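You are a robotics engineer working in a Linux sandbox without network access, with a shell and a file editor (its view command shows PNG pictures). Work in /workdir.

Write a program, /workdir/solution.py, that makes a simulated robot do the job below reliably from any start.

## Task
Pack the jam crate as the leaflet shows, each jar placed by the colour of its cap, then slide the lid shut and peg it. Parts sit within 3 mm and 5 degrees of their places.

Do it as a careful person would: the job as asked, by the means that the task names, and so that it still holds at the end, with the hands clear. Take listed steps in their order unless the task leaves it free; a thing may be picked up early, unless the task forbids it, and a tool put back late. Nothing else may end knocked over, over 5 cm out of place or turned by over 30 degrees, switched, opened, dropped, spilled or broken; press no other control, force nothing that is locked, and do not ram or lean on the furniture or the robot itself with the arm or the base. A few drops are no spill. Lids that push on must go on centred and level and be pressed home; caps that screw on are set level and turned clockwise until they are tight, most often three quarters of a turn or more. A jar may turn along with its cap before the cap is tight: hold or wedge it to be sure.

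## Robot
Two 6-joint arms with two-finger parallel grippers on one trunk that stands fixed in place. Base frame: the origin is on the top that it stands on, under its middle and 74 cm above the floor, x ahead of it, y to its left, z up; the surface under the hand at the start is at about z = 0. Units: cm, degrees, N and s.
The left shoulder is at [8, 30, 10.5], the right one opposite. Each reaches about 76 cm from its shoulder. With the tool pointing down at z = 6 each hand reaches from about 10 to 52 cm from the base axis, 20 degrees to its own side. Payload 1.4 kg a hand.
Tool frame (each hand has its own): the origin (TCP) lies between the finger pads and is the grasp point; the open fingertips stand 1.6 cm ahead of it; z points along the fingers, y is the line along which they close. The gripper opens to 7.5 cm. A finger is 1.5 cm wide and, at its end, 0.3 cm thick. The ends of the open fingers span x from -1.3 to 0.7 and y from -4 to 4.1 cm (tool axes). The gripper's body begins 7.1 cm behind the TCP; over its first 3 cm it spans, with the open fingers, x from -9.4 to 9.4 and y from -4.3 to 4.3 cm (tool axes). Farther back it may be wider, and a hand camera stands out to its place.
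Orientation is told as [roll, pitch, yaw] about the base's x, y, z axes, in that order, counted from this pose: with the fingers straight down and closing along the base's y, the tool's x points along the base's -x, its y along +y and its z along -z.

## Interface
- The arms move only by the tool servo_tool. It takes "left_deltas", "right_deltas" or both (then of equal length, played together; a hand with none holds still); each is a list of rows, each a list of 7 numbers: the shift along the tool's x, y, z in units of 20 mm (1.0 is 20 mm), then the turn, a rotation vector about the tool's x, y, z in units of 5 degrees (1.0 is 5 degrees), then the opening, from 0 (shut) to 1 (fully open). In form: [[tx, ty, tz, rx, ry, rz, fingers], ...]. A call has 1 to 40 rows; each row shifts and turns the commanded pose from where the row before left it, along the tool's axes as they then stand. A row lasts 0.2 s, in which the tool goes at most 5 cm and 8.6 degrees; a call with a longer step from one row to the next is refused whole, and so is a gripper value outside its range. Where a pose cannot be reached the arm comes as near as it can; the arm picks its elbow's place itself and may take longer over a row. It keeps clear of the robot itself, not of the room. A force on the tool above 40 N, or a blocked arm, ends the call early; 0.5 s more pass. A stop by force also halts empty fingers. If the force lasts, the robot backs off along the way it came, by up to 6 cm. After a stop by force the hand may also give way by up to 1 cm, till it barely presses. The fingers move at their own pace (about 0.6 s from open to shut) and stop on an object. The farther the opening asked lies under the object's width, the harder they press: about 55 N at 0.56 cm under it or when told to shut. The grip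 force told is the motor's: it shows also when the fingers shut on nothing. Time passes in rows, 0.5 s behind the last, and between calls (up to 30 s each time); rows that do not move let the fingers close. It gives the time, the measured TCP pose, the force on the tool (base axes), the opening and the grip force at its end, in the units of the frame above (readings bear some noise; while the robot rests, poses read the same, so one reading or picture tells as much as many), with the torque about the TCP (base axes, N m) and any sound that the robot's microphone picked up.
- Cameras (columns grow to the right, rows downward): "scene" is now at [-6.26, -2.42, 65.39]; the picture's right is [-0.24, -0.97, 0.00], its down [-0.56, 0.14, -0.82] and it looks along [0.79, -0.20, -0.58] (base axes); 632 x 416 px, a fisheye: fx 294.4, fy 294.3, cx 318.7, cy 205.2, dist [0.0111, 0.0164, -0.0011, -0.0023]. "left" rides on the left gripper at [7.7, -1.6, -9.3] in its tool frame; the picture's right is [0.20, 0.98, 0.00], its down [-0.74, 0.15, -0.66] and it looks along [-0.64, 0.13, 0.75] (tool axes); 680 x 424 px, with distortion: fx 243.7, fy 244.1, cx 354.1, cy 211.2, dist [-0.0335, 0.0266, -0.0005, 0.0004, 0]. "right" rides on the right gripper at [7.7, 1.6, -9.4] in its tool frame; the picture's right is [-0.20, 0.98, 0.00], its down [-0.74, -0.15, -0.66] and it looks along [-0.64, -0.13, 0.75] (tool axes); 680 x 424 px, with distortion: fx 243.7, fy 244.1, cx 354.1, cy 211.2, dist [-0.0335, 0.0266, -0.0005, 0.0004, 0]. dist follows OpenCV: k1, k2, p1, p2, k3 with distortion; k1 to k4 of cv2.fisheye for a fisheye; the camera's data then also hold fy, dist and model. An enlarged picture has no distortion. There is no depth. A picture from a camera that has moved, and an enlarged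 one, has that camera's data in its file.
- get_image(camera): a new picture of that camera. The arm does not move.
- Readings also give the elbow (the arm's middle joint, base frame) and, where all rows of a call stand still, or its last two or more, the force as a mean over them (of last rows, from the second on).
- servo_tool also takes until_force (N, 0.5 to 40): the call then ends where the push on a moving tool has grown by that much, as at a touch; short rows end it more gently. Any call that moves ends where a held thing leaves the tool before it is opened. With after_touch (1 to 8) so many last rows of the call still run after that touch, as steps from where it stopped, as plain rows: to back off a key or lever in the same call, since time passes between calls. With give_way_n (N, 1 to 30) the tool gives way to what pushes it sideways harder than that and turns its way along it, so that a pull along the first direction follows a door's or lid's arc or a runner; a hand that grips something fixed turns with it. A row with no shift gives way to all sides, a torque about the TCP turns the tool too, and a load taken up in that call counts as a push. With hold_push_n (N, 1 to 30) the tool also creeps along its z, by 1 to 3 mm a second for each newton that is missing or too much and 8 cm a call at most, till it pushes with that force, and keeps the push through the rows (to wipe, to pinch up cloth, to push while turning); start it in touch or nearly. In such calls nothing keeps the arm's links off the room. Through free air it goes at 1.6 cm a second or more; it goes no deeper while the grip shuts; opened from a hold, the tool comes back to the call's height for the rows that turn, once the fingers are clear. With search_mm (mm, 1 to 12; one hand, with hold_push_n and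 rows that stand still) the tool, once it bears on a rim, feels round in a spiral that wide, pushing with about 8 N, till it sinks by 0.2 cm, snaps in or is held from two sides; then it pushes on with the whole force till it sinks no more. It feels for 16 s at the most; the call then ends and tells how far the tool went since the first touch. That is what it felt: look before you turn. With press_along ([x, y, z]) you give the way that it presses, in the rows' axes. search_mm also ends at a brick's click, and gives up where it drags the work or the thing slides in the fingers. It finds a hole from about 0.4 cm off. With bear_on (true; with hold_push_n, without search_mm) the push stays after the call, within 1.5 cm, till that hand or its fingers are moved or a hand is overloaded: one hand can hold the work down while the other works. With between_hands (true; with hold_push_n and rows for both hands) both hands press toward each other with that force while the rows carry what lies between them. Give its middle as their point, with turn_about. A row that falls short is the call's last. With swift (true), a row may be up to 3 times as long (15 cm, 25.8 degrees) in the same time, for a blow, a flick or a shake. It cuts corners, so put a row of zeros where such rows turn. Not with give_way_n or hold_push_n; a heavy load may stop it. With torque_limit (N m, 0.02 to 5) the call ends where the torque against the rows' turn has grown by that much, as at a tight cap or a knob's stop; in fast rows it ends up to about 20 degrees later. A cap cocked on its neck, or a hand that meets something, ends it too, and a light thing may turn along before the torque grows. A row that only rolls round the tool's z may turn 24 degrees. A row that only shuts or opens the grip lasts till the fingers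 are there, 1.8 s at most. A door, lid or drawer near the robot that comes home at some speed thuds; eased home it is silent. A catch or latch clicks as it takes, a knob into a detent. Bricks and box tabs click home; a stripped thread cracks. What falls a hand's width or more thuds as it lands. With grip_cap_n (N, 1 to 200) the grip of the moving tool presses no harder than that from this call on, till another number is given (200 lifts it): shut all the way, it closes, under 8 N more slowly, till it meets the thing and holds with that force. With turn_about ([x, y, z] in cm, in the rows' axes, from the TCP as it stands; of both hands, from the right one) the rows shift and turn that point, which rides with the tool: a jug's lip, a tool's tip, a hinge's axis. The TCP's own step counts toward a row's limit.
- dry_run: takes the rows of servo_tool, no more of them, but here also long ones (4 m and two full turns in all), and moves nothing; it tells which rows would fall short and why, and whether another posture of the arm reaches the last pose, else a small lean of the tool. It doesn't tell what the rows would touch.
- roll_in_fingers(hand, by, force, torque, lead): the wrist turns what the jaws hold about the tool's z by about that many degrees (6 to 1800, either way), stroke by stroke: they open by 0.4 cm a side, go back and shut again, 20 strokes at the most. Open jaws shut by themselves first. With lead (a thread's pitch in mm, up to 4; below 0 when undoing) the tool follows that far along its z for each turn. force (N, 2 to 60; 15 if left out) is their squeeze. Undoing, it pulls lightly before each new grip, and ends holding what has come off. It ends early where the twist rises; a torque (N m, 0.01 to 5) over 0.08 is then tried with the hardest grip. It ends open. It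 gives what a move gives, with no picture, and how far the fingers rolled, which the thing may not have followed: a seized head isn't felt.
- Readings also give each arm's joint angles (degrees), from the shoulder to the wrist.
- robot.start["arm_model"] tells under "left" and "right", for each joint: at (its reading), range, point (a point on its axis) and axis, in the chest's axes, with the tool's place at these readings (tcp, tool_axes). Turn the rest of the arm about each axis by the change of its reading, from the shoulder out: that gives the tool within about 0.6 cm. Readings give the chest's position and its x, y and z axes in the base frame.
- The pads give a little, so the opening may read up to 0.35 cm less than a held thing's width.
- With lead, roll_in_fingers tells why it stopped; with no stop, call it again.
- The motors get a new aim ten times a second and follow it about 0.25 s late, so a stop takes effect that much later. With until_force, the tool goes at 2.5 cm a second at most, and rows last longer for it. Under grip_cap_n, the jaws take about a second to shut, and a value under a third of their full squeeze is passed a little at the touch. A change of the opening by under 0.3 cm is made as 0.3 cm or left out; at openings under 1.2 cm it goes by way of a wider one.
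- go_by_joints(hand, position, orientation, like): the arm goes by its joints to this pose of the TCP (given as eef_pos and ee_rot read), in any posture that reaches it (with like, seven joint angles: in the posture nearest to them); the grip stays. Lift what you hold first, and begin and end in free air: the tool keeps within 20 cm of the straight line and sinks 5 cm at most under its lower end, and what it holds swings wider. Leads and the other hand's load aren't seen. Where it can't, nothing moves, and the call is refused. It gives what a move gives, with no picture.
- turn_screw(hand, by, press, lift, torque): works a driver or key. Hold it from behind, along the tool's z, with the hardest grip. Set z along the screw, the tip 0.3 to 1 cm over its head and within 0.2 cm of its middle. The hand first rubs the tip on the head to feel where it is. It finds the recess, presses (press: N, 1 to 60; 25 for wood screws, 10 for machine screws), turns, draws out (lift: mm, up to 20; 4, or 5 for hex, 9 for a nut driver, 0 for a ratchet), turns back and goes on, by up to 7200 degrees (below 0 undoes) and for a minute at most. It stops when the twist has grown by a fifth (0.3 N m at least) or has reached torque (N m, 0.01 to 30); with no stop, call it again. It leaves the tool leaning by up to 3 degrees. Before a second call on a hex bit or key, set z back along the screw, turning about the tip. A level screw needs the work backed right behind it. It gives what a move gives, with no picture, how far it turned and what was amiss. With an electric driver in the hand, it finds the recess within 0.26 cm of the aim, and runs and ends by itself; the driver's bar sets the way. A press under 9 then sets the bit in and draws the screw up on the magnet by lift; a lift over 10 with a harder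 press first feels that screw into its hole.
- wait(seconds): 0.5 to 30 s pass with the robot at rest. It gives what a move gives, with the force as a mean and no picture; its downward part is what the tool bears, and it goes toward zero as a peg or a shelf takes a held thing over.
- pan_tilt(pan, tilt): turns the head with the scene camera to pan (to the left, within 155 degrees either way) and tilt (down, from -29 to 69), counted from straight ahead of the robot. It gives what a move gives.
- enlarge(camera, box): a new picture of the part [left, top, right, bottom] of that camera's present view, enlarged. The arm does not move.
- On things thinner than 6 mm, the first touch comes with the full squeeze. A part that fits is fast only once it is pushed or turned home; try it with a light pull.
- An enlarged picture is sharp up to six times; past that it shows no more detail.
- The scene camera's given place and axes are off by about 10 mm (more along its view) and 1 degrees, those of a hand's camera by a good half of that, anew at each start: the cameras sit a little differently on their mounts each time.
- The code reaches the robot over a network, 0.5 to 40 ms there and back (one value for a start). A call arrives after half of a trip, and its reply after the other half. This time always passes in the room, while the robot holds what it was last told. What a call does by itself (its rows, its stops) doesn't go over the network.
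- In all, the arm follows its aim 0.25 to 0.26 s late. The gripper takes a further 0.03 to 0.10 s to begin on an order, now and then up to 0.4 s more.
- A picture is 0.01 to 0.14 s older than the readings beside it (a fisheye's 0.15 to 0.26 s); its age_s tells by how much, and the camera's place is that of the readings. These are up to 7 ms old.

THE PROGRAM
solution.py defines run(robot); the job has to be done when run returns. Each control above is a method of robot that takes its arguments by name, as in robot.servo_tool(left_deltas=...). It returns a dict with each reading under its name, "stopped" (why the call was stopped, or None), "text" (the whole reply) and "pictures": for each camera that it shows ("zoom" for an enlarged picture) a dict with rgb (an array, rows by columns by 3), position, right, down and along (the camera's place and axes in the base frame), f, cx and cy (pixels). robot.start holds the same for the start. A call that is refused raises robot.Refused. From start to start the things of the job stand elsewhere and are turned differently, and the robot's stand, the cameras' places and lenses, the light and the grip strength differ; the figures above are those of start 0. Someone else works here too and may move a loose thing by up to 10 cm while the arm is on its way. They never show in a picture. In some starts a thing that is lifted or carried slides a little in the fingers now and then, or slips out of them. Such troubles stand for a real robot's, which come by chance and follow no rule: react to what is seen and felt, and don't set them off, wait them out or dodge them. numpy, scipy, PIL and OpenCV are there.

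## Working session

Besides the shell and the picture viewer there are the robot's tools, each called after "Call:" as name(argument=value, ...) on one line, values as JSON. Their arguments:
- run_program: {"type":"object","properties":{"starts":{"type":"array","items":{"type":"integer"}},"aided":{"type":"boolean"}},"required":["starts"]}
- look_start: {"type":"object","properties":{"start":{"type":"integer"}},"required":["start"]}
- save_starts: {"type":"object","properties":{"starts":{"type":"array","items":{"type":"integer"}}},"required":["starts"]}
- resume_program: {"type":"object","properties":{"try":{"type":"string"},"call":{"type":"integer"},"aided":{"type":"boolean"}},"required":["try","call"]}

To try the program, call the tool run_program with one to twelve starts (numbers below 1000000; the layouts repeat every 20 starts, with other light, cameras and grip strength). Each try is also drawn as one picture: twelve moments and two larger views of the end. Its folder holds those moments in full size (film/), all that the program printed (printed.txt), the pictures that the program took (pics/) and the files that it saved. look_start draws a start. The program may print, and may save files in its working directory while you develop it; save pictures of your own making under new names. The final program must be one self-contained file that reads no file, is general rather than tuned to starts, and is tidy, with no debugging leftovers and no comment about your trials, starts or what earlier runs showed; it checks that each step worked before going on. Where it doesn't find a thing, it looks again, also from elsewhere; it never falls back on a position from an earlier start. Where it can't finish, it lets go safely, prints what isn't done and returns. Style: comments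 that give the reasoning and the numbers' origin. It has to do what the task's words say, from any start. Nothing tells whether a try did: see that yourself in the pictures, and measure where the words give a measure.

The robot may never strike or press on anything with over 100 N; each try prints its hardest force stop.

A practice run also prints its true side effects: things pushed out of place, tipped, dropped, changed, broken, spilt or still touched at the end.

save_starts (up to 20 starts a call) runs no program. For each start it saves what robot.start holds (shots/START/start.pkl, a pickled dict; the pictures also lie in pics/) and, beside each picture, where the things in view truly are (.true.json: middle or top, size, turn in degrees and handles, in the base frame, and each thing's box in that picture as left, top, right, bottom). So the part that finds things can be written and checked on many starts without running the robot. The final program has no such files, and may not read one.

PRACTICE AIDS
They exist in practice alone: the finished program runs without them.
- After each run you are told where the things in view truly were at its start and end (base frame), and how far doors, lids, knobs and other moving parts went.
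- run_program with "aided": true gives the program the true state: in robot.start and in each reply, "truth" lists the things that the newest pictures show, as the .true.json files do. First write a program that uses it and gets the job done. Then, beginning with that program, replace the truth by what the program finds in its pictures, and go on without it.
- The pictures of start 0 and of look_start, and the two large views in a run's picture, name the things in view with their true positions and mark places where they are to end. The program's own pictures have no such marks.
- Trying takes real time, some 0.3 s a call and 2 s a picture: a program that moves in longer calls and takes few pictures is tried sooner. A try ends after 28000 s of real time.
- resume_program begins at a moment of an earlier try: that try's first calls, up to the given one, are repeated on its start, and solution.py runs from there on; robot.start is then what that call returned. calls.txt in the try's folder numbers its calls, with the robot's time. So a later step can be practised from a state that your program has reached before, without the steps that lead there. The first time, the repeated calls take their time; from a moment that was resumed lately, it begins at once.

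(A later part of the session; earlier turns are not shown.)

```bash
cd /workdir && cat src/h_job.py
```

```text
# ---------------------------------------------------------------- the job

# The leaflet's cells, as (cell along the crate from its closed end, side): with the open end
# to the right, red, yellow and purple go into the far row and then green, orange and blue into the near one.
# Each row's middle jar comes last, since the fingers that set an end jar down need its room.
CELLS = {"red": (-1, 1), "purple": (1, 1), "yellow": (0, 1), "green": (-1, -1), "blue": (1, -1), "orange": (0, -1)}

# Sigmas of poses: three shifts, three turns.
UPRIGHT = np.array([1.0, 1.0, 0.03, 0.1, 0.1, 3.0])  # a thing that stands about where it is thought
NUDGED = np.array([0.12, 0.12, 0, 0, 0, 0.6])  # how far rubbing parts may have pushed the crate
IN_HOLDER = [0.15, 0.15, 0.03, 0.5, 0.1, 0.6]  # a part in its holder on the tray
CREPT = [0.03, 0.01, 0.05, 0.15, 0.4, 0.05]  # how a held part may shift between two looks
PLAY = {"divider": [0.12, 0.12, 0.1, 0.5, 0.3, 1.5], "jar": [0.2, 0.2, 0.03, 0.1, 0.1, 0.01],  # a part in its place
        "lid": [0.3, 0.08, 0.05, 0.2, 0.2, 0.3], "peg": [0.06, 0.06, 0.12, 1.0, 1.0, 0.01]}

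# How a jar may be met, as poses and their sigmas: standing, or dropped and then at any angle on top of anything.
STANDING = [flat(0, 0, TRAY_FLOOR / 2)], [0.8, 0.8, TRAY_FLOOR / 2, 0.1, 0.1, 0.01]
ASTRAY = ([flat(0, 0, z, yaw) @ nudge((0, 0, 0, 0, tilt, 0)) @ pose((0, 0, -JAR_TALL / 2)) for z in (4.0, 9.5)
           for tilt in (0, 20, 40, 65, 90) for yaw in range(0, 360, 15 if tilt else 360)], [1.2, 1.2, 1.2, 9, 9, 0.01])

WORK_YAW = -90.0  # the crate is packed with its open end toward the parts tray, where the lid has room
TABLE = (8, 50, -42, 48)  # the part of the table that is searched: x from, to, y from, to
CLEAR_Z = 10.2  # carried things pass at this height, over the crate's rim and the jars


class Lost(Trouble):
    """A thing is not where it was believed to be."""


def grip_pose(x, tip_z, lean, heading=180.0):
    """The tool in a thing's frame, with the middle of its fingertips at x and tip_z."""
    return tool_pose((x, 0, tip_z), heading, lean) @ pose((-0.15, 0, -1.6))


class Part(Thing):
    """A thing to be fitted: by which arm, how it is gripped and where it belongs in the crate."""

    def __init__(self, belief, name, shape, arm, grip, width, opening, place, holder=None):
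        super().__init__(belief, name, shape)
        self.arm, self.grip, self.width, self.opening, self.release = arm, grip, width, opening, opening
        self.place, self.holder = place, holder
        self.fitted, self.astray, self.source, self.resets = False, False, None, 0
        self.round, self.kind = bool(shape.drums), name.split()[-1]
        self.weight = {"jar": 1.0, "lid": 0.25}.get(self.kind, 0.0)
        self.radius = float(np.abs(shape.corners[:, :2]).max())
        # A part slides downward and turns about the pads; it turns less if it hangs right under them.
        self.pivot = carry(grip, (0, 0, 1.0))
        self.slide = [0.08, 0.02, 0.5, 0.4, 2.0 if self.round else 5.0, 0.1]

    @property
    def waiting(self):
        return not self.fitted and self.arm.held is not self

    @property
    def gripped(self):
        """Whether the shut fingers stand at the part's width; their pads give by about 1 mm."""
        return abs(self.arm.gap - self.width + 0.1) < 0.09 + 0.08 * self.width


class Jar(Part):
    """A jar is held by its cap, since its cell leaves no room for fingers beside the glass."""

    def __init__(self, belief, colour, arms):
        super().__init__(belief, f"{colour} jar", jar_shape(), arms[0], grip_pose(0, JAR_TALL - 1.1, 0), 2 * CAP_RADIUS,
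                         None, None)
        self.colour, self.arms = colour, arms
        self.plan_grip(inside=False)

    def plan_grip(self, inside):
        """Upright fingers across the cell's diagonal, their flaring sides toward the crate's middle, fit
        beside walls and neighbours. Coming from the tray, the left hand reaches over the rim like that only at the
        closed end; farther on it has to lean, and closes along the crate.

        A jar may slide by a centimetre while it is carried, so the grip is deep; but the glass's shoulder
        and the dividers' tops are 1.6 under the cap's top, and a leaning fingertip dips by 0.2 more.
        """
        along, side = CELLS[self.colour]
        if inside or along < 0:
            depth, lean, heading = 1.1 if inside else 1.45, 0, side * (-135 if along > 0 else -45)
        else:
            depth, lean, heading = 1.25, 20, 90
        self.arm = self.arms[inside and along > 0]
        self.grip = grip_pose(0, JAR_TALL - depth, lean, 0)
        self.opening = self.width + (0.65 if inside else 1.6)
        self.place = flat(along * CELL_X, side * CELL_Y, FLOOR, heading)
        # Round a middle jar leaning fingers open till their backs, 0.48 thick, have its neighbours in their places.
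        self.release = 2 * (CELL_X - CAP_RADIUS - 0.48) if lean and not along else self.width + 0.35


class Job:
    def __init__(self, robot):
        self.robot = robot
        belief = self.belief = Belief()
        self.head = Head(robot, belief)
        self.right, self.left = right, left = Arm(robot, belief, "right"), Arm(robot, belief, "left")
        self.crate = Thing(belief, "crate", crate_shape())
        self.parts_tray = Thing(belief, "parts tray", tray_shape(14, 13.5, 2.2), 8)
        self.jar_tray = Thing(belief, "jar tray", tray_shape(9, 13.5, 1.6), 8)
        self.long = Part(belief, "long divider", divider_shape(9, (-NOTCH_X, NOTCH_X), 2.6, DIVIDER_TALL), right,
                         grip_pose(0, DIVIDER_TALL - 2.0, 15), DIVIDER_THICK, 2.4,
                         flat(0, 0, FLOOR), flat(0, 10.5, TRAY_FLOOR))
        # A short divider is gripped off its middle, where the long one will cross it.
        self.shorts = [Part(belief, f"{n} short divider", divider_shape(5.95, (0,), 0, 2.6), right,
                            grip_pose(2.1, DIVIDER_TALL - 1.8, 20), DIVIDER_THICK, 2.0,
                            flat(side * NOTCH_X, 0, FLOOR, -90), flat(side * 6.8, 5.0, TRAY_FLOOR))
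                       for n, side in (("first", -1), ("second", 1))]
        self.jars = [Jar(belief, colour, (left, right)) for colour in CELLS]
        self.lid = Part(belief, "lid", lid_shape(), right, grip_pose(1.8, LID_THICK + 0.45, 15), 1.56, 4.0,
                        flat(CRATE_X - LID_X, 0, SILL + 0.02), flat(-2.2, -5.5, 1.8))
        self.peg = Part(belief, "peg", peg_shape(), right, grip_pose(0, PEG_TALL - 1.25, 15), 2 * HEAD_RADIUS, 4.0,
                        flat(PEG_X, 0, SILL + LID_THICK - HEAD_FOOT), flat(10.8, -6.0, TRAY_FLOOR))
        self.kit = [self.long, *self.shorts, self.lid, self.peg]
        self.steps = [[self.long], self.shorts, self.jars, [self.lid], [self.peg]]
        self.parts = sum(self.steps, [])
        self.things = [self.crate, self.parts_tray, self.jar_tray, *self.parts]
        self.working, self.slant = None, 0
        # The open fingers show how each camera sits on its mount.
        for arm in (right, left):
            arm.fingers.shape = finger_shape(arm.gap)
            fit = self.fit(arm.fingers, arm.camera, Picture(robot.start["pictures"][arm.side]))
            if fit.share > 0.6:
                fit.accept()

    # ------------------------------------------------------------ looking

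    def screens(self, camera, thing):
        """All that may stand between a camera and a thing."""
        screens = [(t.shape, t.seen_from(camera), 0.03) for t in self.things if t is not thing and t.known]
        for arm in (self.right, self.left):
            hand = arm.fingers.seen_from(camera)
            if thing is not arm.fingers:
                screens.append((finger_shape(arm.gap), hand, 0.1))
            if camera is not arm.camera:
                screens.append((arm.limbs(), hand, 0.0))
        return screens

    def fit(self, thing, camera, picture, leeway=(0,) * 6):
        return Fit(thing, camera, picture, self.screens(camera, thing), leeway)

    def match(self, thing, camera, picture):
        """Correct the belief by how a thing shows in a picture: True if seen, False if missing, None if unclear.

        Clutter alone gives a share of about 0.5, the thing itself 0.7 to 1. That a thing has moved is
        believed only where nothing else can pass for it: in the fingers, or if it is the crate.
        """
        fit = self.fit(thing, camera, picture)
        if fit.count < 12:
            return None
        is_crate = thing is self.crate
        may_move = fit.count > 150 if is_crate else thing.parent is camera.parent
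        if may_move and (fit.share < (0.9 if is_crate else 0.75) or fit.oddness > 12):
            moved = self.fit(thing, camera, picture, 6 * NUDGED if is_crate else thing.slide)
            if moved.count > 0.7 * fit.count and moved.merit > max(fit.merit + 0.05, 0.7):
                fit = moved
        if fit.share < 0.65 and fit.count > 60:
            return False
        # Half a match is not enough for the crate, which has many parallel edges.
        if fit.share < (0.74 if is_crate else 0.65) or fit.oddness > 40:
            return None
        fit.accept()
        return True

    def see(self, arm, *needed, aids=()):
        """Take a picture with a hand's camera; aids are further things that help to place that camera."""
        picture = arm.look()
        for thing in aids:
            self.match(thing, arm.camera, picture)
        for thing in needed:
            if not self.match(thing, arm.camera, picture):
                raise Lost(f"the {thing.name} is not where it should be")
        return picture

    def close_up(self, eye, *things, margin=1.5):
        corners = np.vstack([carry(thing.pose(), thing.shape.corners) for thing in things])[:, :2]
        centre = (corners.min(0) + corners.max(0)) / 2
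        return eye.look(centre, margin + max(np.linalg.norm(corners - centre, axis=1).max(), 5))

    def oversee(self, *things):
        """A second view from the head, which sees lengths that the hand's camera sees end-on."""
        picture = self.close_up(self.head, *things)
        return [self.cap_fits(thing, self.head.camera, picture) and self.match(thing, self.head.camera, picture)
                for thing in things]

    def cap_fits(self, thing, camera, picture):
        """Whether the place where a jar's cap should show has that cap's colour; other things always pass."""
        if thing not in self.jars:
            return True
        pixels = picture.pixels(carry(thing.seen_from(camera), CAP_DISC))
        return bool(picture.sample(pixels[None], coloured(picture, thing.colour)).mean() > 0.4)

    def park(self, arm):
        goal = arm.eased(tool_pose((25, 39 if arm is self.left else -39, 17), 0, 10))
        if arm.distance_to(goal) > 3:
            arm.swing(goal)

    # ------------------------------------------------------------ searching

    def survey(self):
        """With both hands out of the way, make sure where the crate and all loose parts are."""
        self.park(self.right)
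        self.park(self.left)
        self.working = None
        self.seek(self.crate, self.find_crate)
        kit, jars = ([part for part in parts if part.waiting] for parts in (self.kit, self.jars))
        for part in kit:
            self.seek(part, self.find_in_holder, self.find_in_crate, self.find_lid, self.find_with_tray)
        # The jars are sought before their tray, since they hide much of its rim.
        for jar in jars:
            self.seek(jar, self.find_in_crate, self.find_jar)
        if not self.jar_tray.known:
            self.seek(self.jar_tray, self.find_jar_tray)
        for jar in jars:
            if jar.parent is None and not jar.astray:
                on_tray = all(np.abs(jar.seen_from(self.jar_tray)[:2, 3]) < self.jar_tray.shape.corners.max(0)[:2])
                jar.assume(None, lambda T: [T[2, 3] - TRAY_FLOOR * on_tray], [0.05])
        # What has come to rest about in its place is left to the inspection at the end of its step.
        for part in kit + jars:
            part.fitted = part.parent is self.crate and self.misfit(part) < 2

    def seek(self, thing, *finders):
        """If a thing is not where it was last seen, search from the head, then from each hand in two directions."""
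        if thing.known and self.oversee(thing)[0]:
            return
        for arm, heading in (None, 0), (self.right, 10), (self.left, -10), (self.right, 65), (self.left, -65):
            if arm is None or arm.held is None:
                thing.rest, thing.astray = None, False
                eye = self.head if arm is None else self.peer(arm, heading)
                found = any(finder(thing, eye) for finder in finders)
                if arm is not None:
                    self.park(arm)
                if found:
                    return
        thing.rest = None
        raise Lost(f"the {thing.name} is not to be seen")

    def peer(self, arm, heading):
        """Use a hand's camera as a lookout; the large things that are known tell where it stands."""
        arm.opening = 1.0
        arm.swing(arm.eased(flat(*arm.chain.foot, 0, heading) @ tool_pose((18, 0, 19), 0, 10)))
        eye = Lookout(self.robot, arm.side, arm.camera)
        for thing in (self.crate, self.lid):
            if thing.known:
                self.match(thing, eye.camera, eye.overview())
        return eye

    def choose(self, thing, eye, picture, parent, poses, sigmas):
        """Put a thing at that one of some poses from which it fits a picture best."""
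        def merit(T):
            thing.put(parent, T, sigmas)
            fit = self.fit(thing, eye.camera, picture)
            return fit.merit * (fit.count > 30)
        thing.put(parent, max(poses, key=merit), sigmas)

    def locate(self, thing, eye, picture, least=0.7):
        """Like match, for a thing whose place was only guessed; so the picture says nothing of the camera's."""
        fit = self.fit(thing, eye.camera, picture)
        if fit.count < 30 or fit.share < least:
            thing.rest = None
            return False
        thing.loosen([30, 30, 0, 0, 0, 0 if thing.shape.drums else 60])
        fit.accept()
        return True

    def find(self, thing, eye, area, sigmas=UPRIGHT, height=0.0, least=0.7):
        """Search an area for a thing that stands flat, then make sure in a close picture which way round it is."""
        overview = eye.overview()
        poses = sweep(overview, eye.camera.pose(), thing.shape, [flat(0, 0, height, yaw) for yaw in range(0, 360, 5)], area, 4)
        if not poses:
            return False
        self.choose(thing, eye, overview, None, poses, sigmas)
        picture = self.close_up(eye, thing, margin=3)
        self.choose(thing, eye, picture, None, [thing.rest, thing.rest @ flat(0, 0, 0, 180)], sigmas)
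        return self.locate(thing, eye, picture, least)

    def find_crate(self, crate, eye):
        """It is usually between the trays."""
        return any(self.find(crate, eye, area, least=0.75) for area in ((14, 46, -16, 20), TABLE))

    def find_with_tray(self, part, eye):
        """The parts tray is sought together with all that stands in its holders, first on the right."""
        tray = self.parts_tray
        rim, untouched = tray.shape, [other for other in self.kit if other.source is None]
        for other in untouched:
            other.rest = None
        tray.shape = joined([(rim, np.eye(4))] + [(other.shape, other.holder) for other in untouched])
        try:
            found = any(self.find(tray, eye, area, least=0.6) for area in ((20, 44, -40, -10), TABLE))
        finally:
            tray.shape = rim
        for other in untouched:
            other.put(tray, other.holder, IN_HOLDER)
        return found and self.find_in_holder(part, eye)

    def find_jar_tray(self, tray, eye):
        x, y = np.median([jar.pose()[:2, 3] for jar in self.jars], axis=0)
        return self.find(tray, eye, (x - 6, x + 6, y - 6, y + 6), least=0.6)

    def find_in_crate(self, part, eye):
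        """A part that the hand has had may be in its place; the lid may be anywhere along its grooves."""
        if part.source is None:
            return False
        shifts = range(18) if part is self.lid else [0]
        picture = self.close_up(eye, self.crate, margin=1.5 + max(shifts) / 2)
        self.choose(part, eye, picture, self.crate, [flat(x, 0) @ part.place for x in shifts], PLAY[part.kind])
        # The crate's rim passes for a lid that is all but shut, but such a lid would hide the caps at the open end.
        if part is self.lid and self.lid_depth() > 8 and any(
                self.cap_fits(jar, eye.camera, picture) for jar in self.jars if CELLS[jar.colour][0] > 0):
            return False
        return (self.cap_fits(part, eye.camera, picture) and self.fit(part, eye.camera, picture).share > 0.75
                and self.match(part, eye.camera, picture))

    def find_in_holder(self, part, eye):
        part.put(self.parts_tray, part.holder, IN_HOLDER)
        return part.known and self.match(part, eye.camera, self.close_up(eye, part))

    def find_lid(self, part, eye):
        """A dropped lid lies before the crate, perhaps on the edge of something, and is still taken by its handle."""
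        area = (*TABLE[:3], self.crate.pose()[1, 3] - CRATE_X)
        return part is self.lid and part.source is not None and self.find(part, eye, area, [1, 1, 0.8, 4, 4, 3], 1.0, 0.75)

    def find_jar(self, jar, eye):
        """Find a jar anywhere on the table by its outline and its cap's colour.

        One that does not stand clearly upright, or has landed away from where it was taken, is astray.
        """
        overview, finds = eye.overview(), []
        paint = coloured(overview, jar.colour), CAP_DISC
        for poses, sigmas in STANDING, ASTRAY:
            for T in sweep(overview, eye.camera.pose(), jar.shape, poses, TABLE, 3 + len(poses) // 30, paint):
                jar.put(None, T, sigmas)
                picture = self.close_up(eye, jar, margin=4)
                fit = self.fit(jar, eye.camera, picture)
                if fit.count > 30 and self.cap_fits(jar, eye.camera, picture):
                    finds.append((fit.merit, T, sigmas))
                    moved = jar.source is not None and length((T - jar.source)[:2, 3]) > 4
                    if len(poses) == 1 and fit.share > 0.8 and not moved:
                        return self.locate(jar, eye, picture)
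        if not finds:
            return False
        jar.put(None, max(finds, key=lambda find: find[0])[1], ASTRAY[1])
        jar.astray = True
        return self.locate(jar, eye, self.close_up(eye, jar, margin=4))

    # ------------------------------------------------------------ bringing the crate round

    def work_place(self):
        """Where the crate can turn freely between the trays, near enough for both hands."""
        def free(point):
            gaps = [length(point) - 5.5]
            for thing in self.things:
                if thing is not self.crate and thing.parent is None and thing.known:
                    local = carry(inverse(thing.pose()), (*point, 0))[:2]
                    gaps.append(length(np.maximum(np.abs(local) - np.abs(thing.shape.corners[:, :2]).max(0), 0)))
            return min(gaps) - np.hypot(CRATE_X, CRATE_Y)
        points = [np.array([x, y]) for x in np.arange(22, 27, 0.5) for y in np.arange(-5, 9, 0.25)]
        return max(points, key=lambda point: min(free(point), 1.2) - 0.12 * length(point - (23, 2.5)))

    def drag_plan(self, place):
        """The arm, the grip on a wall and the crate's poses that bring it farthest toward its work pose."""
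        start = self.crate.pose()
        yaw, spin = yaw_of(start), wrap(WORK_YAW - yaw_of(start))
        wall_y, wall_x = (CRATE_Y + INNER_Y) / 2, (CRATE_X + INNER_X) / 2
        walls = [flat(0, wall_y), flat(0, -wall_y), flat(-wall_x, 0, 0, 90)]
        depth = 1.2 if any(jar.fitted for jar in self.jars) else 2.6  # the fingers stay over the caps
        for share in (1, 0.6, 0.3, 0):
            steps = int(np.ceil(abs(share * spin) / 20))
            poses = [flat(*start[:2, 3], 0, yaw), flat(*place, 0, yaw)]
            poses += [flat(*place, 0, yaw + share * spin * (k + 1) / steps) for k in range(steps)]
            plans = []
            for arm in [arm for arm in (self.right, self.left) if arm.held is None]:
                for wall in walls:
                    for heading in (0, 180):
                        grip = wall @ grip_pose(0, RIM - depth, 12, heading)
                        tools = [pose((0, 0, 4)) @ poses[0] @ grip] + [T @ grip for T in poses] + [pose((0, 0, 4)) @ poses[-1] @ grip]
                        plans.append((arm.room(*tools), arm, grip, poses))
            best = max(plans, key=lambda plan: plan[0])
            if best[0] > 4:
                return best[1:]
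        raise Trouble("no grip on the crate is in reach")

    def bring_crate(self):
        """Drag the crate to its work pose by one wall. Once packing has begun it may stand twice as far off."""
        slack = 2 if self.long.fitted else 1
        for _ in range(4):
            place = self.work_place()
            now = self.crate.pose()
            if length(now[:2, 3] - place) < 1.5 * slack and abs(wrap(yaw_of(now) - WORK_YAW)) < 4 * slack:
                return
            arm, grip, poses = self.drag_plan(place)
            self.view_crate(arm)
            arm.set_gap(3.2)
            arm.swing(arm.eased(pose((0, 0, 7)) @ self.crate.pose() @ grip))
            self.see(arm, self.crate)
            arm.go(arm.eased(pose((0, 0, 3.8)) @ self.crate.pose() @ grip))
            self.see(arm, self.crate)
            arm.go(self.crate.pose() @ grip, pace=1.0)
            arm.set_gap(0)
            if not 0.6 < arm.gap < 1.7:
                raise Lost("the fingers missed the crate's wall")
            self.crate.hang_on(arm)
            arm.go(*[T @ grip for T in poses[1:]], pace=1.2, learn=False)
            self.set_crate_down()
            arm.set_gap(3.2)
            arm.go(arm.eased(pose((0, 0, 4)) @ arm.pose()), arm.eased(pose((0, 0, 7)) @ arm.pose()))
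            self.see(arm, self.crate)
            self.park(arm)
        raise Trouble("the crate does not come round")

    def set_crate_down(self):
        now = self.crate.pose()
        self.crate.put(None, flat(*now[:2, 3], 0, yaw_of(now)), UPRIGHT * [0.5, 0.5, 1, 1, 1, 1])

    def view_crate(self, arm):
        """Look at the whole crate from the arm's own side."""
        centre = self.crate.pose()[:3, 3]
        heading = arm.chain.bearing(centre) + 12 * self.slant
        arm.opening = 1.0
        arm.swing(arm.eased(flat(*centre[:2], 0, heading) @ tool_pose((-7, 0, 18), 0, 15)))
        # Had the crate been moved, the hand's picture alone would pass that off as an error of the arm.
        if self.oversee(self.crate) == [False]:
            raise Lost("the crate is not where it should be")
        self.see(arm, self.crate)
```

```bash
cd /workdir && cat src/i_steps.py
```

```text
    # ------------------------------------------------------------ picking up

    def aids_for(self, part):
        """Large things near a part, which tell where the camera is before the part itself is sought."""
        if part in self.jars:
            return [jar for jar in self.jars if jar is not part and not jar.fitted]
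        return [other for other in (self.lid,) if other is not part and not other.fitted]

    def approach(self, part, T):
        """The tool's poses for a part at T: a first look from 8 cm, a second just over it, and the grip.

        A divider is hard to tell from other lines when it is seen on edge, so the first look is from its side.
        """
        arm, grip = part.arm, T @ part.grip
        aside = 4.5 * np.sign(T[:2, 1] @ (arm.chain.foot - T[:2, 3])) * T[:3, 1] * (part.kind == "divider")
        return [arm.eased(pose(aside + [0, 2 * self.slant, 8.5]) @ grip), arm.eased(pose((0, 0, 3.0)) @ grip), grip]

    def lifted(self, part, T, tool):
        """The tool's pose that has a part, now at T, high enough to be carried."""
        foot = min(carry(T, part.shape.corners), key=lambda corner: corner[2]) if part.astray else T[:3, 3]
        rise = pose((0, 0, CLEAR_Z - foot[2]))
        return part.arm.eased(rise @ tool, carry(rise, foot), part.radius)

    def choose_grip(self, part):
        """Turn a symmetrical part's frame so that its grip lies best in reach."""
        def merit(spin):
            T = part.pose() @ flat(0, 0, 0, spin)
            try:
                first, second, grip = self.approach(part, T)
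                lean = length(turn_of(inverse(grip) @ self.lifted(part, T, grip)))
                cramped = part in self.jars and self.clearance(part, carry(grip, hand)) < 0
                return min(part.arm.room(grip, second), 15) - lean / 2 - abs(spin) / 100 - 30 * cramped
            except Trouble:
                return -180
        hand = hand_outline(part.opening)
        spins = (0,) if part is self.lid else (0, 180) if part.kind == "divider" else range(-160, 181, 20)
        part.respin(max(spins, key=merit))

    def reach_for(self, part, inside):
        """Bring the open fingers round a part, with a look at it after each move."""
        arm = part.arm
        arm.opening = part.opening / FULL_GAP
        arm.swing(self.approach(part, part.pose())[0])
        picture = self.see(arm, part, aids=[self.crate] if inside else self.aids_for(part))
        if not (part.astray or self.cap_fits(part, arm.camera, picture)):
            part.rest = None
            raise Lost(f"the jar under the hand is not the {part.name}")
        arm.go(self.approach(part, part.pose())[1])
        self.see(arm, part, aids=[self.crate] * inside)
        if inside and part in self.jars:
            # The fingers pass the rim over the cell's middle, even if the jar stands against a wall.
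            arm.go(*[pose((0, 0, rise)) @ self.crate.pose() @ part.place @ part.grip for rise in (3.0, 1.5)], pace=0.5)
        arm.go(part.pose() @ part.grip, pace=0.8)
        # In free air the arm lands within 5 mm.
        if arm.distance_to(part.pose() @ part.grip) > 0.8:
            raise Lost(f"something keeps the fingers from the {part.name}")
        arm.settle(part.pose() @ part.grip, 0.15)
        self.see(arm, part)

    def grasp(self, part):
        inside = self.entered(part)
        if part in self.jars:
            part.plan_grip(inside)
        arm = part.arm
        self.change_to(arm)
        if inside:
            part.respin(-self.offset(part)[5] * part.round)
        elif part.astray:
            self.choose_stray_grip(part)
        else:
            self.choose_grip(part)
        self.reach_for(part, inside)
        arm.set_gap(0)
        if not part.gripped:
            raise Lost(f"the fingers missed the {part.name}")
        # The shut fingers centre a part and lay it flat against their pads.
        arm.held, part.source = part, part.pose()
        part.hang_on(arm)
        part.loosen([0.04, 0.3, 0.04, 2.0, 0.4, 0.01 if part.round else 2.0])
        part.assume(arm, lambda T: (carry(T, part.pivot)[1], T[1, 2], 0 if part.round else T[1, 0]), (0.04, 0.01, 0.006))

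    def check_grip(self, part):
        if not part.gripped:
            raise Lost(f"the {part.name} has slipped out of the fingers")

    def lift(self, part):
        arm = part.arm
        free = pose((0, 0, 2.6)) @ arm.pose()
        arm.go(free, pace=0.6, learn=False, load=part.weight)
        self.check_grip(part)
        # The soft arm stays well behind if more than the part hangs on it.
        if arm.distance_to(free) > 0.8:
            self.put_back(part)
            raise Lost(f"the {part.name} does not come free")
        arm.go(self.lifted(part, part.pose(), arm.pose()))
        self.see(arm, part)
        if part in self.jars and (inverse(part.seen_from(arm)) - part.grip)[2, 3] > 0.35:
            self.put_back(part)
            raise Lost(f"the {part.name} has slid in the fingers and has to be gripped anew")

    def put_back(self, part):
        """Set a held part down where it was taken from."""
        arm = part.arm
        tool = part.source @ inverse(part.seen_from(arm))
        if length((tool - arm.pose())[:2, 3]) > 3:
            # A part that is turned over on the way would dip by up to 3 cm.
            arm.swing(self.lifted(part, part.source, tool), pace=2.2, arch=8)
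        arm.go(pose((0, 0, 2.6)) @ tool, tool, pace=0.6, learn=False)
        arm.follow([arm.angles] * 3, load=0.0)
        arm.set_gap(part.opening)
        arm.held, part.parent, part.rest = None, None, None
        self.withdraw(arm, arm.pose())

    # ------------------------------------------------------------ saving a dropped jar

    def clearance(self, jar, points):
        """How far points stay from the table, from the leaflet that leans back behind it and from all other things."""
        others = [thing for thing in self.things if thing.known and thing is not jar]
        return min(points[:, 2].min(), (TABLE[1] - 2 + points[:, 2] / 3 - points[:, 0]).min(),
                   *(thing.shape.gap_to(carry(inverse(thing.pose()), points)) for thing in others))

    def in_reach(self, jar, T, grip):
        """Whether the hand can be at a jar with this pose and grip, and lift it from there."""
        try:
            return jar.arm.room(T @ grip, pose((0, 0, 3)) @ T @ grip, self.lifted(jar, T, T @ grip)) > 2
        except Trouble:
            return False

    def choose_stray_grip(self, jar):
        """Of the grips on a stray jar's cap, take one that has room and is as nearly along the jar as can be."""
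        arm, middle = jar.arm, carry(jar.pose(), (0, 0, JAR_TALL / 2))
        arm.swing(arm.eased(tool_pose(middle + [0, 0, 13], arm.chain.bearing(middle) + 12 * self.slant, 10)))
        self.see(arm, jar, aids=[self.crate])
        T, grips = jar.pose(), []
        for spare in (1.6, 0.65):
            hand = hand_outline(jar.width + spare)
            for spin, lean in product(range(0, 360, 15), range(-90, 91, 10)):
                # The fingertips reach 0.7 past the cap's middle. They come from above and close about level.
                grip = tool_pose((0, 0, JAR_TALL - 0.7), 0, lean) @ pose((-0.15, 0, -0.9))
                tool = T @ flat(0, 0, 0, spin) @ grip
                if tool[2, 2] < -0.6 and abs(tool[2, 1]) < 0.25:
                    gap = self.clearance(jar, carry(tool, hand))
                    if gap > -0.1:
                        grips.append((abs(lean) - 100 * min(gap, 0.4) - 10 * spare, spin, spare, grip))
        for _, spin, spare, grip in sorted(grips, key=lambda entry: entry[0]):
            if self.in_reach(jar, T @ flat(0, 0, 0, spin), grip):
                jar.respin(spin)
                jar.grip, jar.opening = grip, jar.width + spare
                return
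        raise Trouble(f"there is no room to grip the {jar.name}")

    def standing_place(self, jar):
        """A pose for a held jar on free table, with room for the hand as it leans there.

        Let go within 38 degrees of upright a jar rights itself, which spares the wrist up to 28 of them.
        """
        grip, hand = inverse(jar.seen_from(jar.arm)), hand_outline(jar.opening)
        spots = [flat(x, y) for x, y in product(range(32, 45, 3), range(16, -5, -3))
                 if length(jar.arm.chain.foot - (x, y)) < 43 and self.clearance(jar, np.array([(x, y, 5), (x, y, 9)])) > 4.9]
        for tilt, spot, heading in product((0, 10, 20, 28), spots, range(0, 360, 15)):
            tipped = turn(tilt * np.cross(grip[:3, 2], (0, 0, -1)))
            T = spot @ flat(0, 0, JAR_RADIUS * length(tipped[2, :2]), heading) @ pose(rotation=tipped)
            if self.clearance(jar, carry(T @ grip, hand)) > 0.5 and self.in_reach(jar, T, grip):
                return T
        return jar.source

    def stand_up(self, jar):
        """Take a stray jar out of wherever it has landed and stand it where it can be gripped as usual."""
        if jar.waiting:
            self.grasp(jar)
            self.lift(jar)
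        jar.source = self.standing_place(jar)
        self.put_back(jar)
        self.survey()
        if jar.astray:
            raise Trouble(f"the {jar.name} does not stand up")

    # ------------------------------------------------------------ putting in

    def tool_for(self, part, offset):
        """The tool's pose that has the held part at its place, moved by offset (six numbers, the crate's axes)."""
        T = pose(part.place[:3, 3] + offset[:3], turn(offset[3:]) @ part.place[:3, :3])
        return self.crate.pose() @ T @ inverse(part.seen_from(part.arm))

    def offset(self, part):
        """How far a part is from its place: a shift and a turn in the crate's axes."""
        T = part.seen_from(self.crate)
        return np.r_[T[:3, 3] - part.place[:3, 3], turn_of(T[:3, :3] @ part.place[:3, :3].T)]

    def entered(self, part):
        """Whether a part is all but in its place, or the lid's nose in the grooves."""
        offset = self.offset(part)
        along = self.lid_depth() > 1.1 if part is self.lid else abs(offset[0]) < 1
        return bool(along and length(offset[1:3]) < 1 and (part is not self.long or self.in_guides()))

    def misfit(self, part):
        """How far a part is off its place, as a share of the 3 mm and 5 degrees that are allowed."""
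        offset = self.offset(part)
        return max(length(offset[:3]) / 0.3, length(offset[3:5 if part.round else 6]) / 5)

    def hover(self, part, offset):
        T = self.tool_for(part, np.array(offset, float))
        return part.arm.eased(T, (T @ part.seen_from(part.arm))[:3, 3], part.radius)

    def bring(self, part):
        """Carry a part over its place, or the lid in front of its grooves."""
        offset = self.lid_offset(-2.0, rise=2.0) if part is self.lid else (0, 0, CLEAR_Z - part.place[2, 3], 0, 0, 0)
        part.arm.swing(self.hover(part, offset), pace=2.2)
        self.look_at(part)

    def look_at(self, part):
        """Measure a held part against the crate from the hand and from the head; each hides some from one of them.

        The part may have crept in the fingers since the last look.
        """
        arm = part.arm
        self.check_grip(part)
        part.loosen(CREPT)
        near = self.match(self.crate, arm.camera, self.see(arm, part))
        # The gripper hides the small parts from the head.
        far = self.oversee(self.crate, *[part] * (part in (self.long, self.lid)))[0]
        if near is False or far is False or not (near or far):
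            raise Lost("the crate is not where it should be")

    def line_up(self, part, goal, tolerance):
        """Hold a part at an offset from its place, till it looks to be within tolerance of it."""
        arm = part.arm
        arm.go(self.hover(part, goal), pace=0.6, load=part.weight)
        self.look_at(part)
        arm.settle(self.hover(part, goal), tolerance, part.radius)

    def height(self, part):
        """How far the highest corner of a part's foot is over its place."""
        corners = part.shape.corners
        foot = corners[corners[:, 2] < corners[:, 2].min() + 0.01]
        return float((carry(part.seen_from(self.crate), foot) - carry(part.place, foot))[:, 2].max())

    def sink(self, part, edge, aside, sway):
        """Lower a part past an edge that lies this far over its place. Tells whether it got past.

        The arm is a spring of under 1 N per mm, so aiming 6 mm beyond the edge presses with about 5 N.
        If the part catches, it is rubbed about on the edge with half of that.
        """
        arm = part.arm
        goal = np.array(aside, float) + [0, 0, edge - 0.6, 0, 0, 0]
        for size in (0, 0.7, 1.0, 1.3):
            if size:
                phases = np.linspace(0, 2 * np.pi, 31)[1:]
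                rubs = [goal + [0, 0, 0.25, 0, 0, 0] + size * np.array([sway[0] * np.sin(2 * a), sway[1] * np.sin(3 * a),
                                                                       0, 0, 0, sway[2] * np.sin(a)]) for a in phases]
                arm.follow(arm.path_to([self.tool_for(part, rub) for rub in rubs]))
            arm.go(self.tool_for(part, goal), pace=0.3, learn=False)
            if self.height(part) < edge - 0.3:
                return True
        return False

    def enter(self, part, edge, tolerance, aside=(0,) * 6, sway=(0.25, 0.25, 0)):
        """Get a part past an edge; where it stays caught, lift it off, measure again and retry."""
        for _ in range(5):
            self.line_up(part, np.array(aside, float) + [0, 0, edge + 0.45, 0, 0, 0], tolerance)
            entered = self.sink(part, edge, aside, sway)
            self.crate.loosen(NUDGED)
            if entered:
                return
        raise Trouble(f"the {part.name} does not go in")

    def seat(self, part):
        """Set a part down on its place with a light push. A jar has room to land aside, and then is set down
        again with that allowed for."""
        arm, aside = part.arm, np.zeros(6)
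        for attempt in range(3):
            if attempt:
                aside[:2] -= 0.7 * self.offset(part)[:2]
                arm.go(self.tool_for(part, aside + [0, 0, 0.6, 0, 0, 0]), pace=0.5, learn=False)
            for push in (0.15, 1.0):
                arm.go(self.tool_for(part, aside - [0, 0, push, 0, 0, 0]), pace=0.5, learn=False)
                if self.offset(part)[2] < 0.4:
                    break
            else:
                raise Trouble(f"the {part.name} does not go down")
            if part not in self.jars:
                break
            self.look_at(part)
            if length(self.offset(part)[:2]) < 0.14:
                break
        arm.follow([arm.angles] * 3, load=0.0)

    def let_go(self, part):
        """The hand springs aside as it opens, so it is led up from where it held the part."""
        arm, tool = part.arm, part.arm.pose()
        arm.set_gap(part.release)
        arm.held = None
        part.put(self.crate, part.place, PLAY[part.kind])
        self.crate.loosen(NUDGED)
        self.withdraw(arm, tool)
        part.fitted = True
        if not self.match(part, arm.camera, self.see(arm, aids=[self.crate])):
            self.inspect([part])

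    def withdraw(self, arm, tool):
        """Take an empty hand straight up from a pose, out of whatever it is in."""
        arm.go(*[pose((0, 0, rise)) @ tool for rise in (0.2, 2.5)], pace=0.8, learn=False, load=0.0)
        arm.go(arm.eased(pose((0, 0, 16 - arm.pose()[2, 3])) @ arm.pose()))

    def start_divider(self, part):
        """Square to the walls a divider has 1 mm of play; turned askew it passes the rim with 4 mm."""
        skew = 16 if part is self.long else 20
        skew = max(skew, -skew, key=lambda angle: part.arm.room(self.hover(part, (0, 0, RIM, 0, 0, angle))))
        self.enter(part, RIM - FLOOR, 0.2, (0, 0, 0, 0, 0, skew))
        edge = GUIDE_TOP - FLOOR if part is self.long else DIVIDER_TALL
        part.arm.go(self.hover(part, (0, 0, edge + 0.7, 0, 0, skew)), pace=0.5, learn=False)
        (self.find_guides if part is self.long else self.find_notch)(part, edge)

    def find_guides(self, part, edge):
        """Rubbing may turn the empty crate, and then an end of the long divider goes down beside its guides."""
        for _ in range(3):
            self.enter(part, edge, 0.08, sway=(0, 0.2, 1.0))
            self.look_at(part)
            if self.in_guides():
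                return
            part.arm.go(pose((0, 0, 1.1)) @ part.arm.pose(), pace=0.4, learn=False)
        raise Trouble("the long divider misses its guides")

    def in_guides(self):
        """Between its guides an end of the long divider is 0.6 mm off the middle at most, beside them 7 mm."""
        offset = self.offset(self.long)
        return abs(offset[1]) + INNER_X * abs(np.radians(offset[5])) < 0.35

    def find_notch(self, part, edge):
        """First a short divider's cut has to take the long one, and half way down the long one's notch takes it."""
        self.enter(part, edge, 0.15, sway=(0.25, 0, 0))
        if not self.sink(part, DIVIDER_TALL / 2, (0,) * 6, (0.25, 0, 0)):
            raise Trouble(f"the {part.name} does not find its notch")

    def start_jar(self, jar):
        """Past the rim it keeps 2.5 mm more from the walls than in its cell."""
        self.enter(jar, RIM - FLOOR, 0.2, (*-0.25 * np.sign(jar.place[:2, 3].round()), 0, 0, 0, 0))
        self.enter(jar, DIVIDER_TALL, 0.15)

    def start_peg(self, peg):
        """At its stop the lid's hole lies 1.5 mm short of the sill's; once in it, the peg draws the lid into line."""
        self.lid.loosen([0.2, 0, 0, 0, 0, 0])
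        self.see(peg.arm, aids=[self.crate, self.lid])
        self.enter(peg, HEAD_FOOT, 0.06, (self.offset(self.lid)[0], 0, 0, 0, 0, 0))
        if not self.sink(peg, HEAD_FOOT - LID_THICK, (0,) * 6, (0.42, 0.15, 0)):
            raise Trouble("the peg does not find the sill's hole")
        self.lid.put(self.crate, self.lid.place, PLAY["lid"])

    # ------------------------------------------------------------ closing

    def lid_offset(self, depth, aside=0.0, rise=0.0, dip=0.0):
        """The lid's offset when its nose is this deep in the crate and dips by an angle."""
        return np.array([2 * LID_X - depth, aside, rise + LID_X * np.sin(np.radians(dip)), 0, -dip, 0])

    def lid_depth(self):
        return 2 * LID_X - self.offset(self.lid)[0]

    def try_grooves(self, lid):
        """Get the nose into the grooves, which leave it 1 mm of play up and down. Tells whether it is in.

        It comes a little high, touches the lips and slides down them onto the sill; failing that it is rubbed about.
        """
        arm = lid.arm
        self.line_up(lid, self.lid_offset(-0.7, 0, 0.15, 1.0), 0.08)
        way = [self.lid_offset(0.3, 0, 0.15, 1.0), self.lid_offset(0.5, 0, -0.1, 1.0), self.lid_offset(0.7, 0, 0, 1.0)]
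        arm.go(*[self.tool_for(lid, goal) for goal in way], pace=0.1, learn=False)
        for size in (0.25, 0.35, 0.45):
            if self.lid_depth() > 0.45:
                break
            rubs = [self.lid_offset(0.55, 0.6 * size * np.sin(3 * a), size * np.sin(2 * a), 1.0)
                    for a in np.linspace(0, 2 * np.pi, 37)[1:]]
            arm.follow(arm.path_to([self.tool_for(lid, rub) for rub in rubs + way[-1:]]))
        if self.lid_depth() > 0.45:
            arm.go(self.tool_for(lid, self.lid_offset(1.8, 0, 0, 0.5)), pace=0.3, learn=False)
        self.crate.loosen(NUDGED)
        self.look_at(lid)
        return self.lid_depth() > 1.1

    def start_lid(self, lid):
        if not any(self.try_grooves(lid) for _ in range(6)):
            raise Trouble("the lid does not enter its grooves")

    def slide_shut(self, lid):
        """Push the lid along in stages, each aimed anew, and at last 4 mm beyond its stop: that is about 4 N."""
        for depth in (6, 12, 18.5, 2 * LID_X + 0.4):
            if depth > self.lid_depth():
                lid.arm.go(self.tool_for(lid, self.lid_offset(depth)), pace=0.6, learn=False, load=0.0)
                self.crate.loosen(NUDGED)
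                self.look_at(lid)
        if self.lid_depth() < 2 * LID_X - 0.5:
            raise Trouble("the lid sticks")
```

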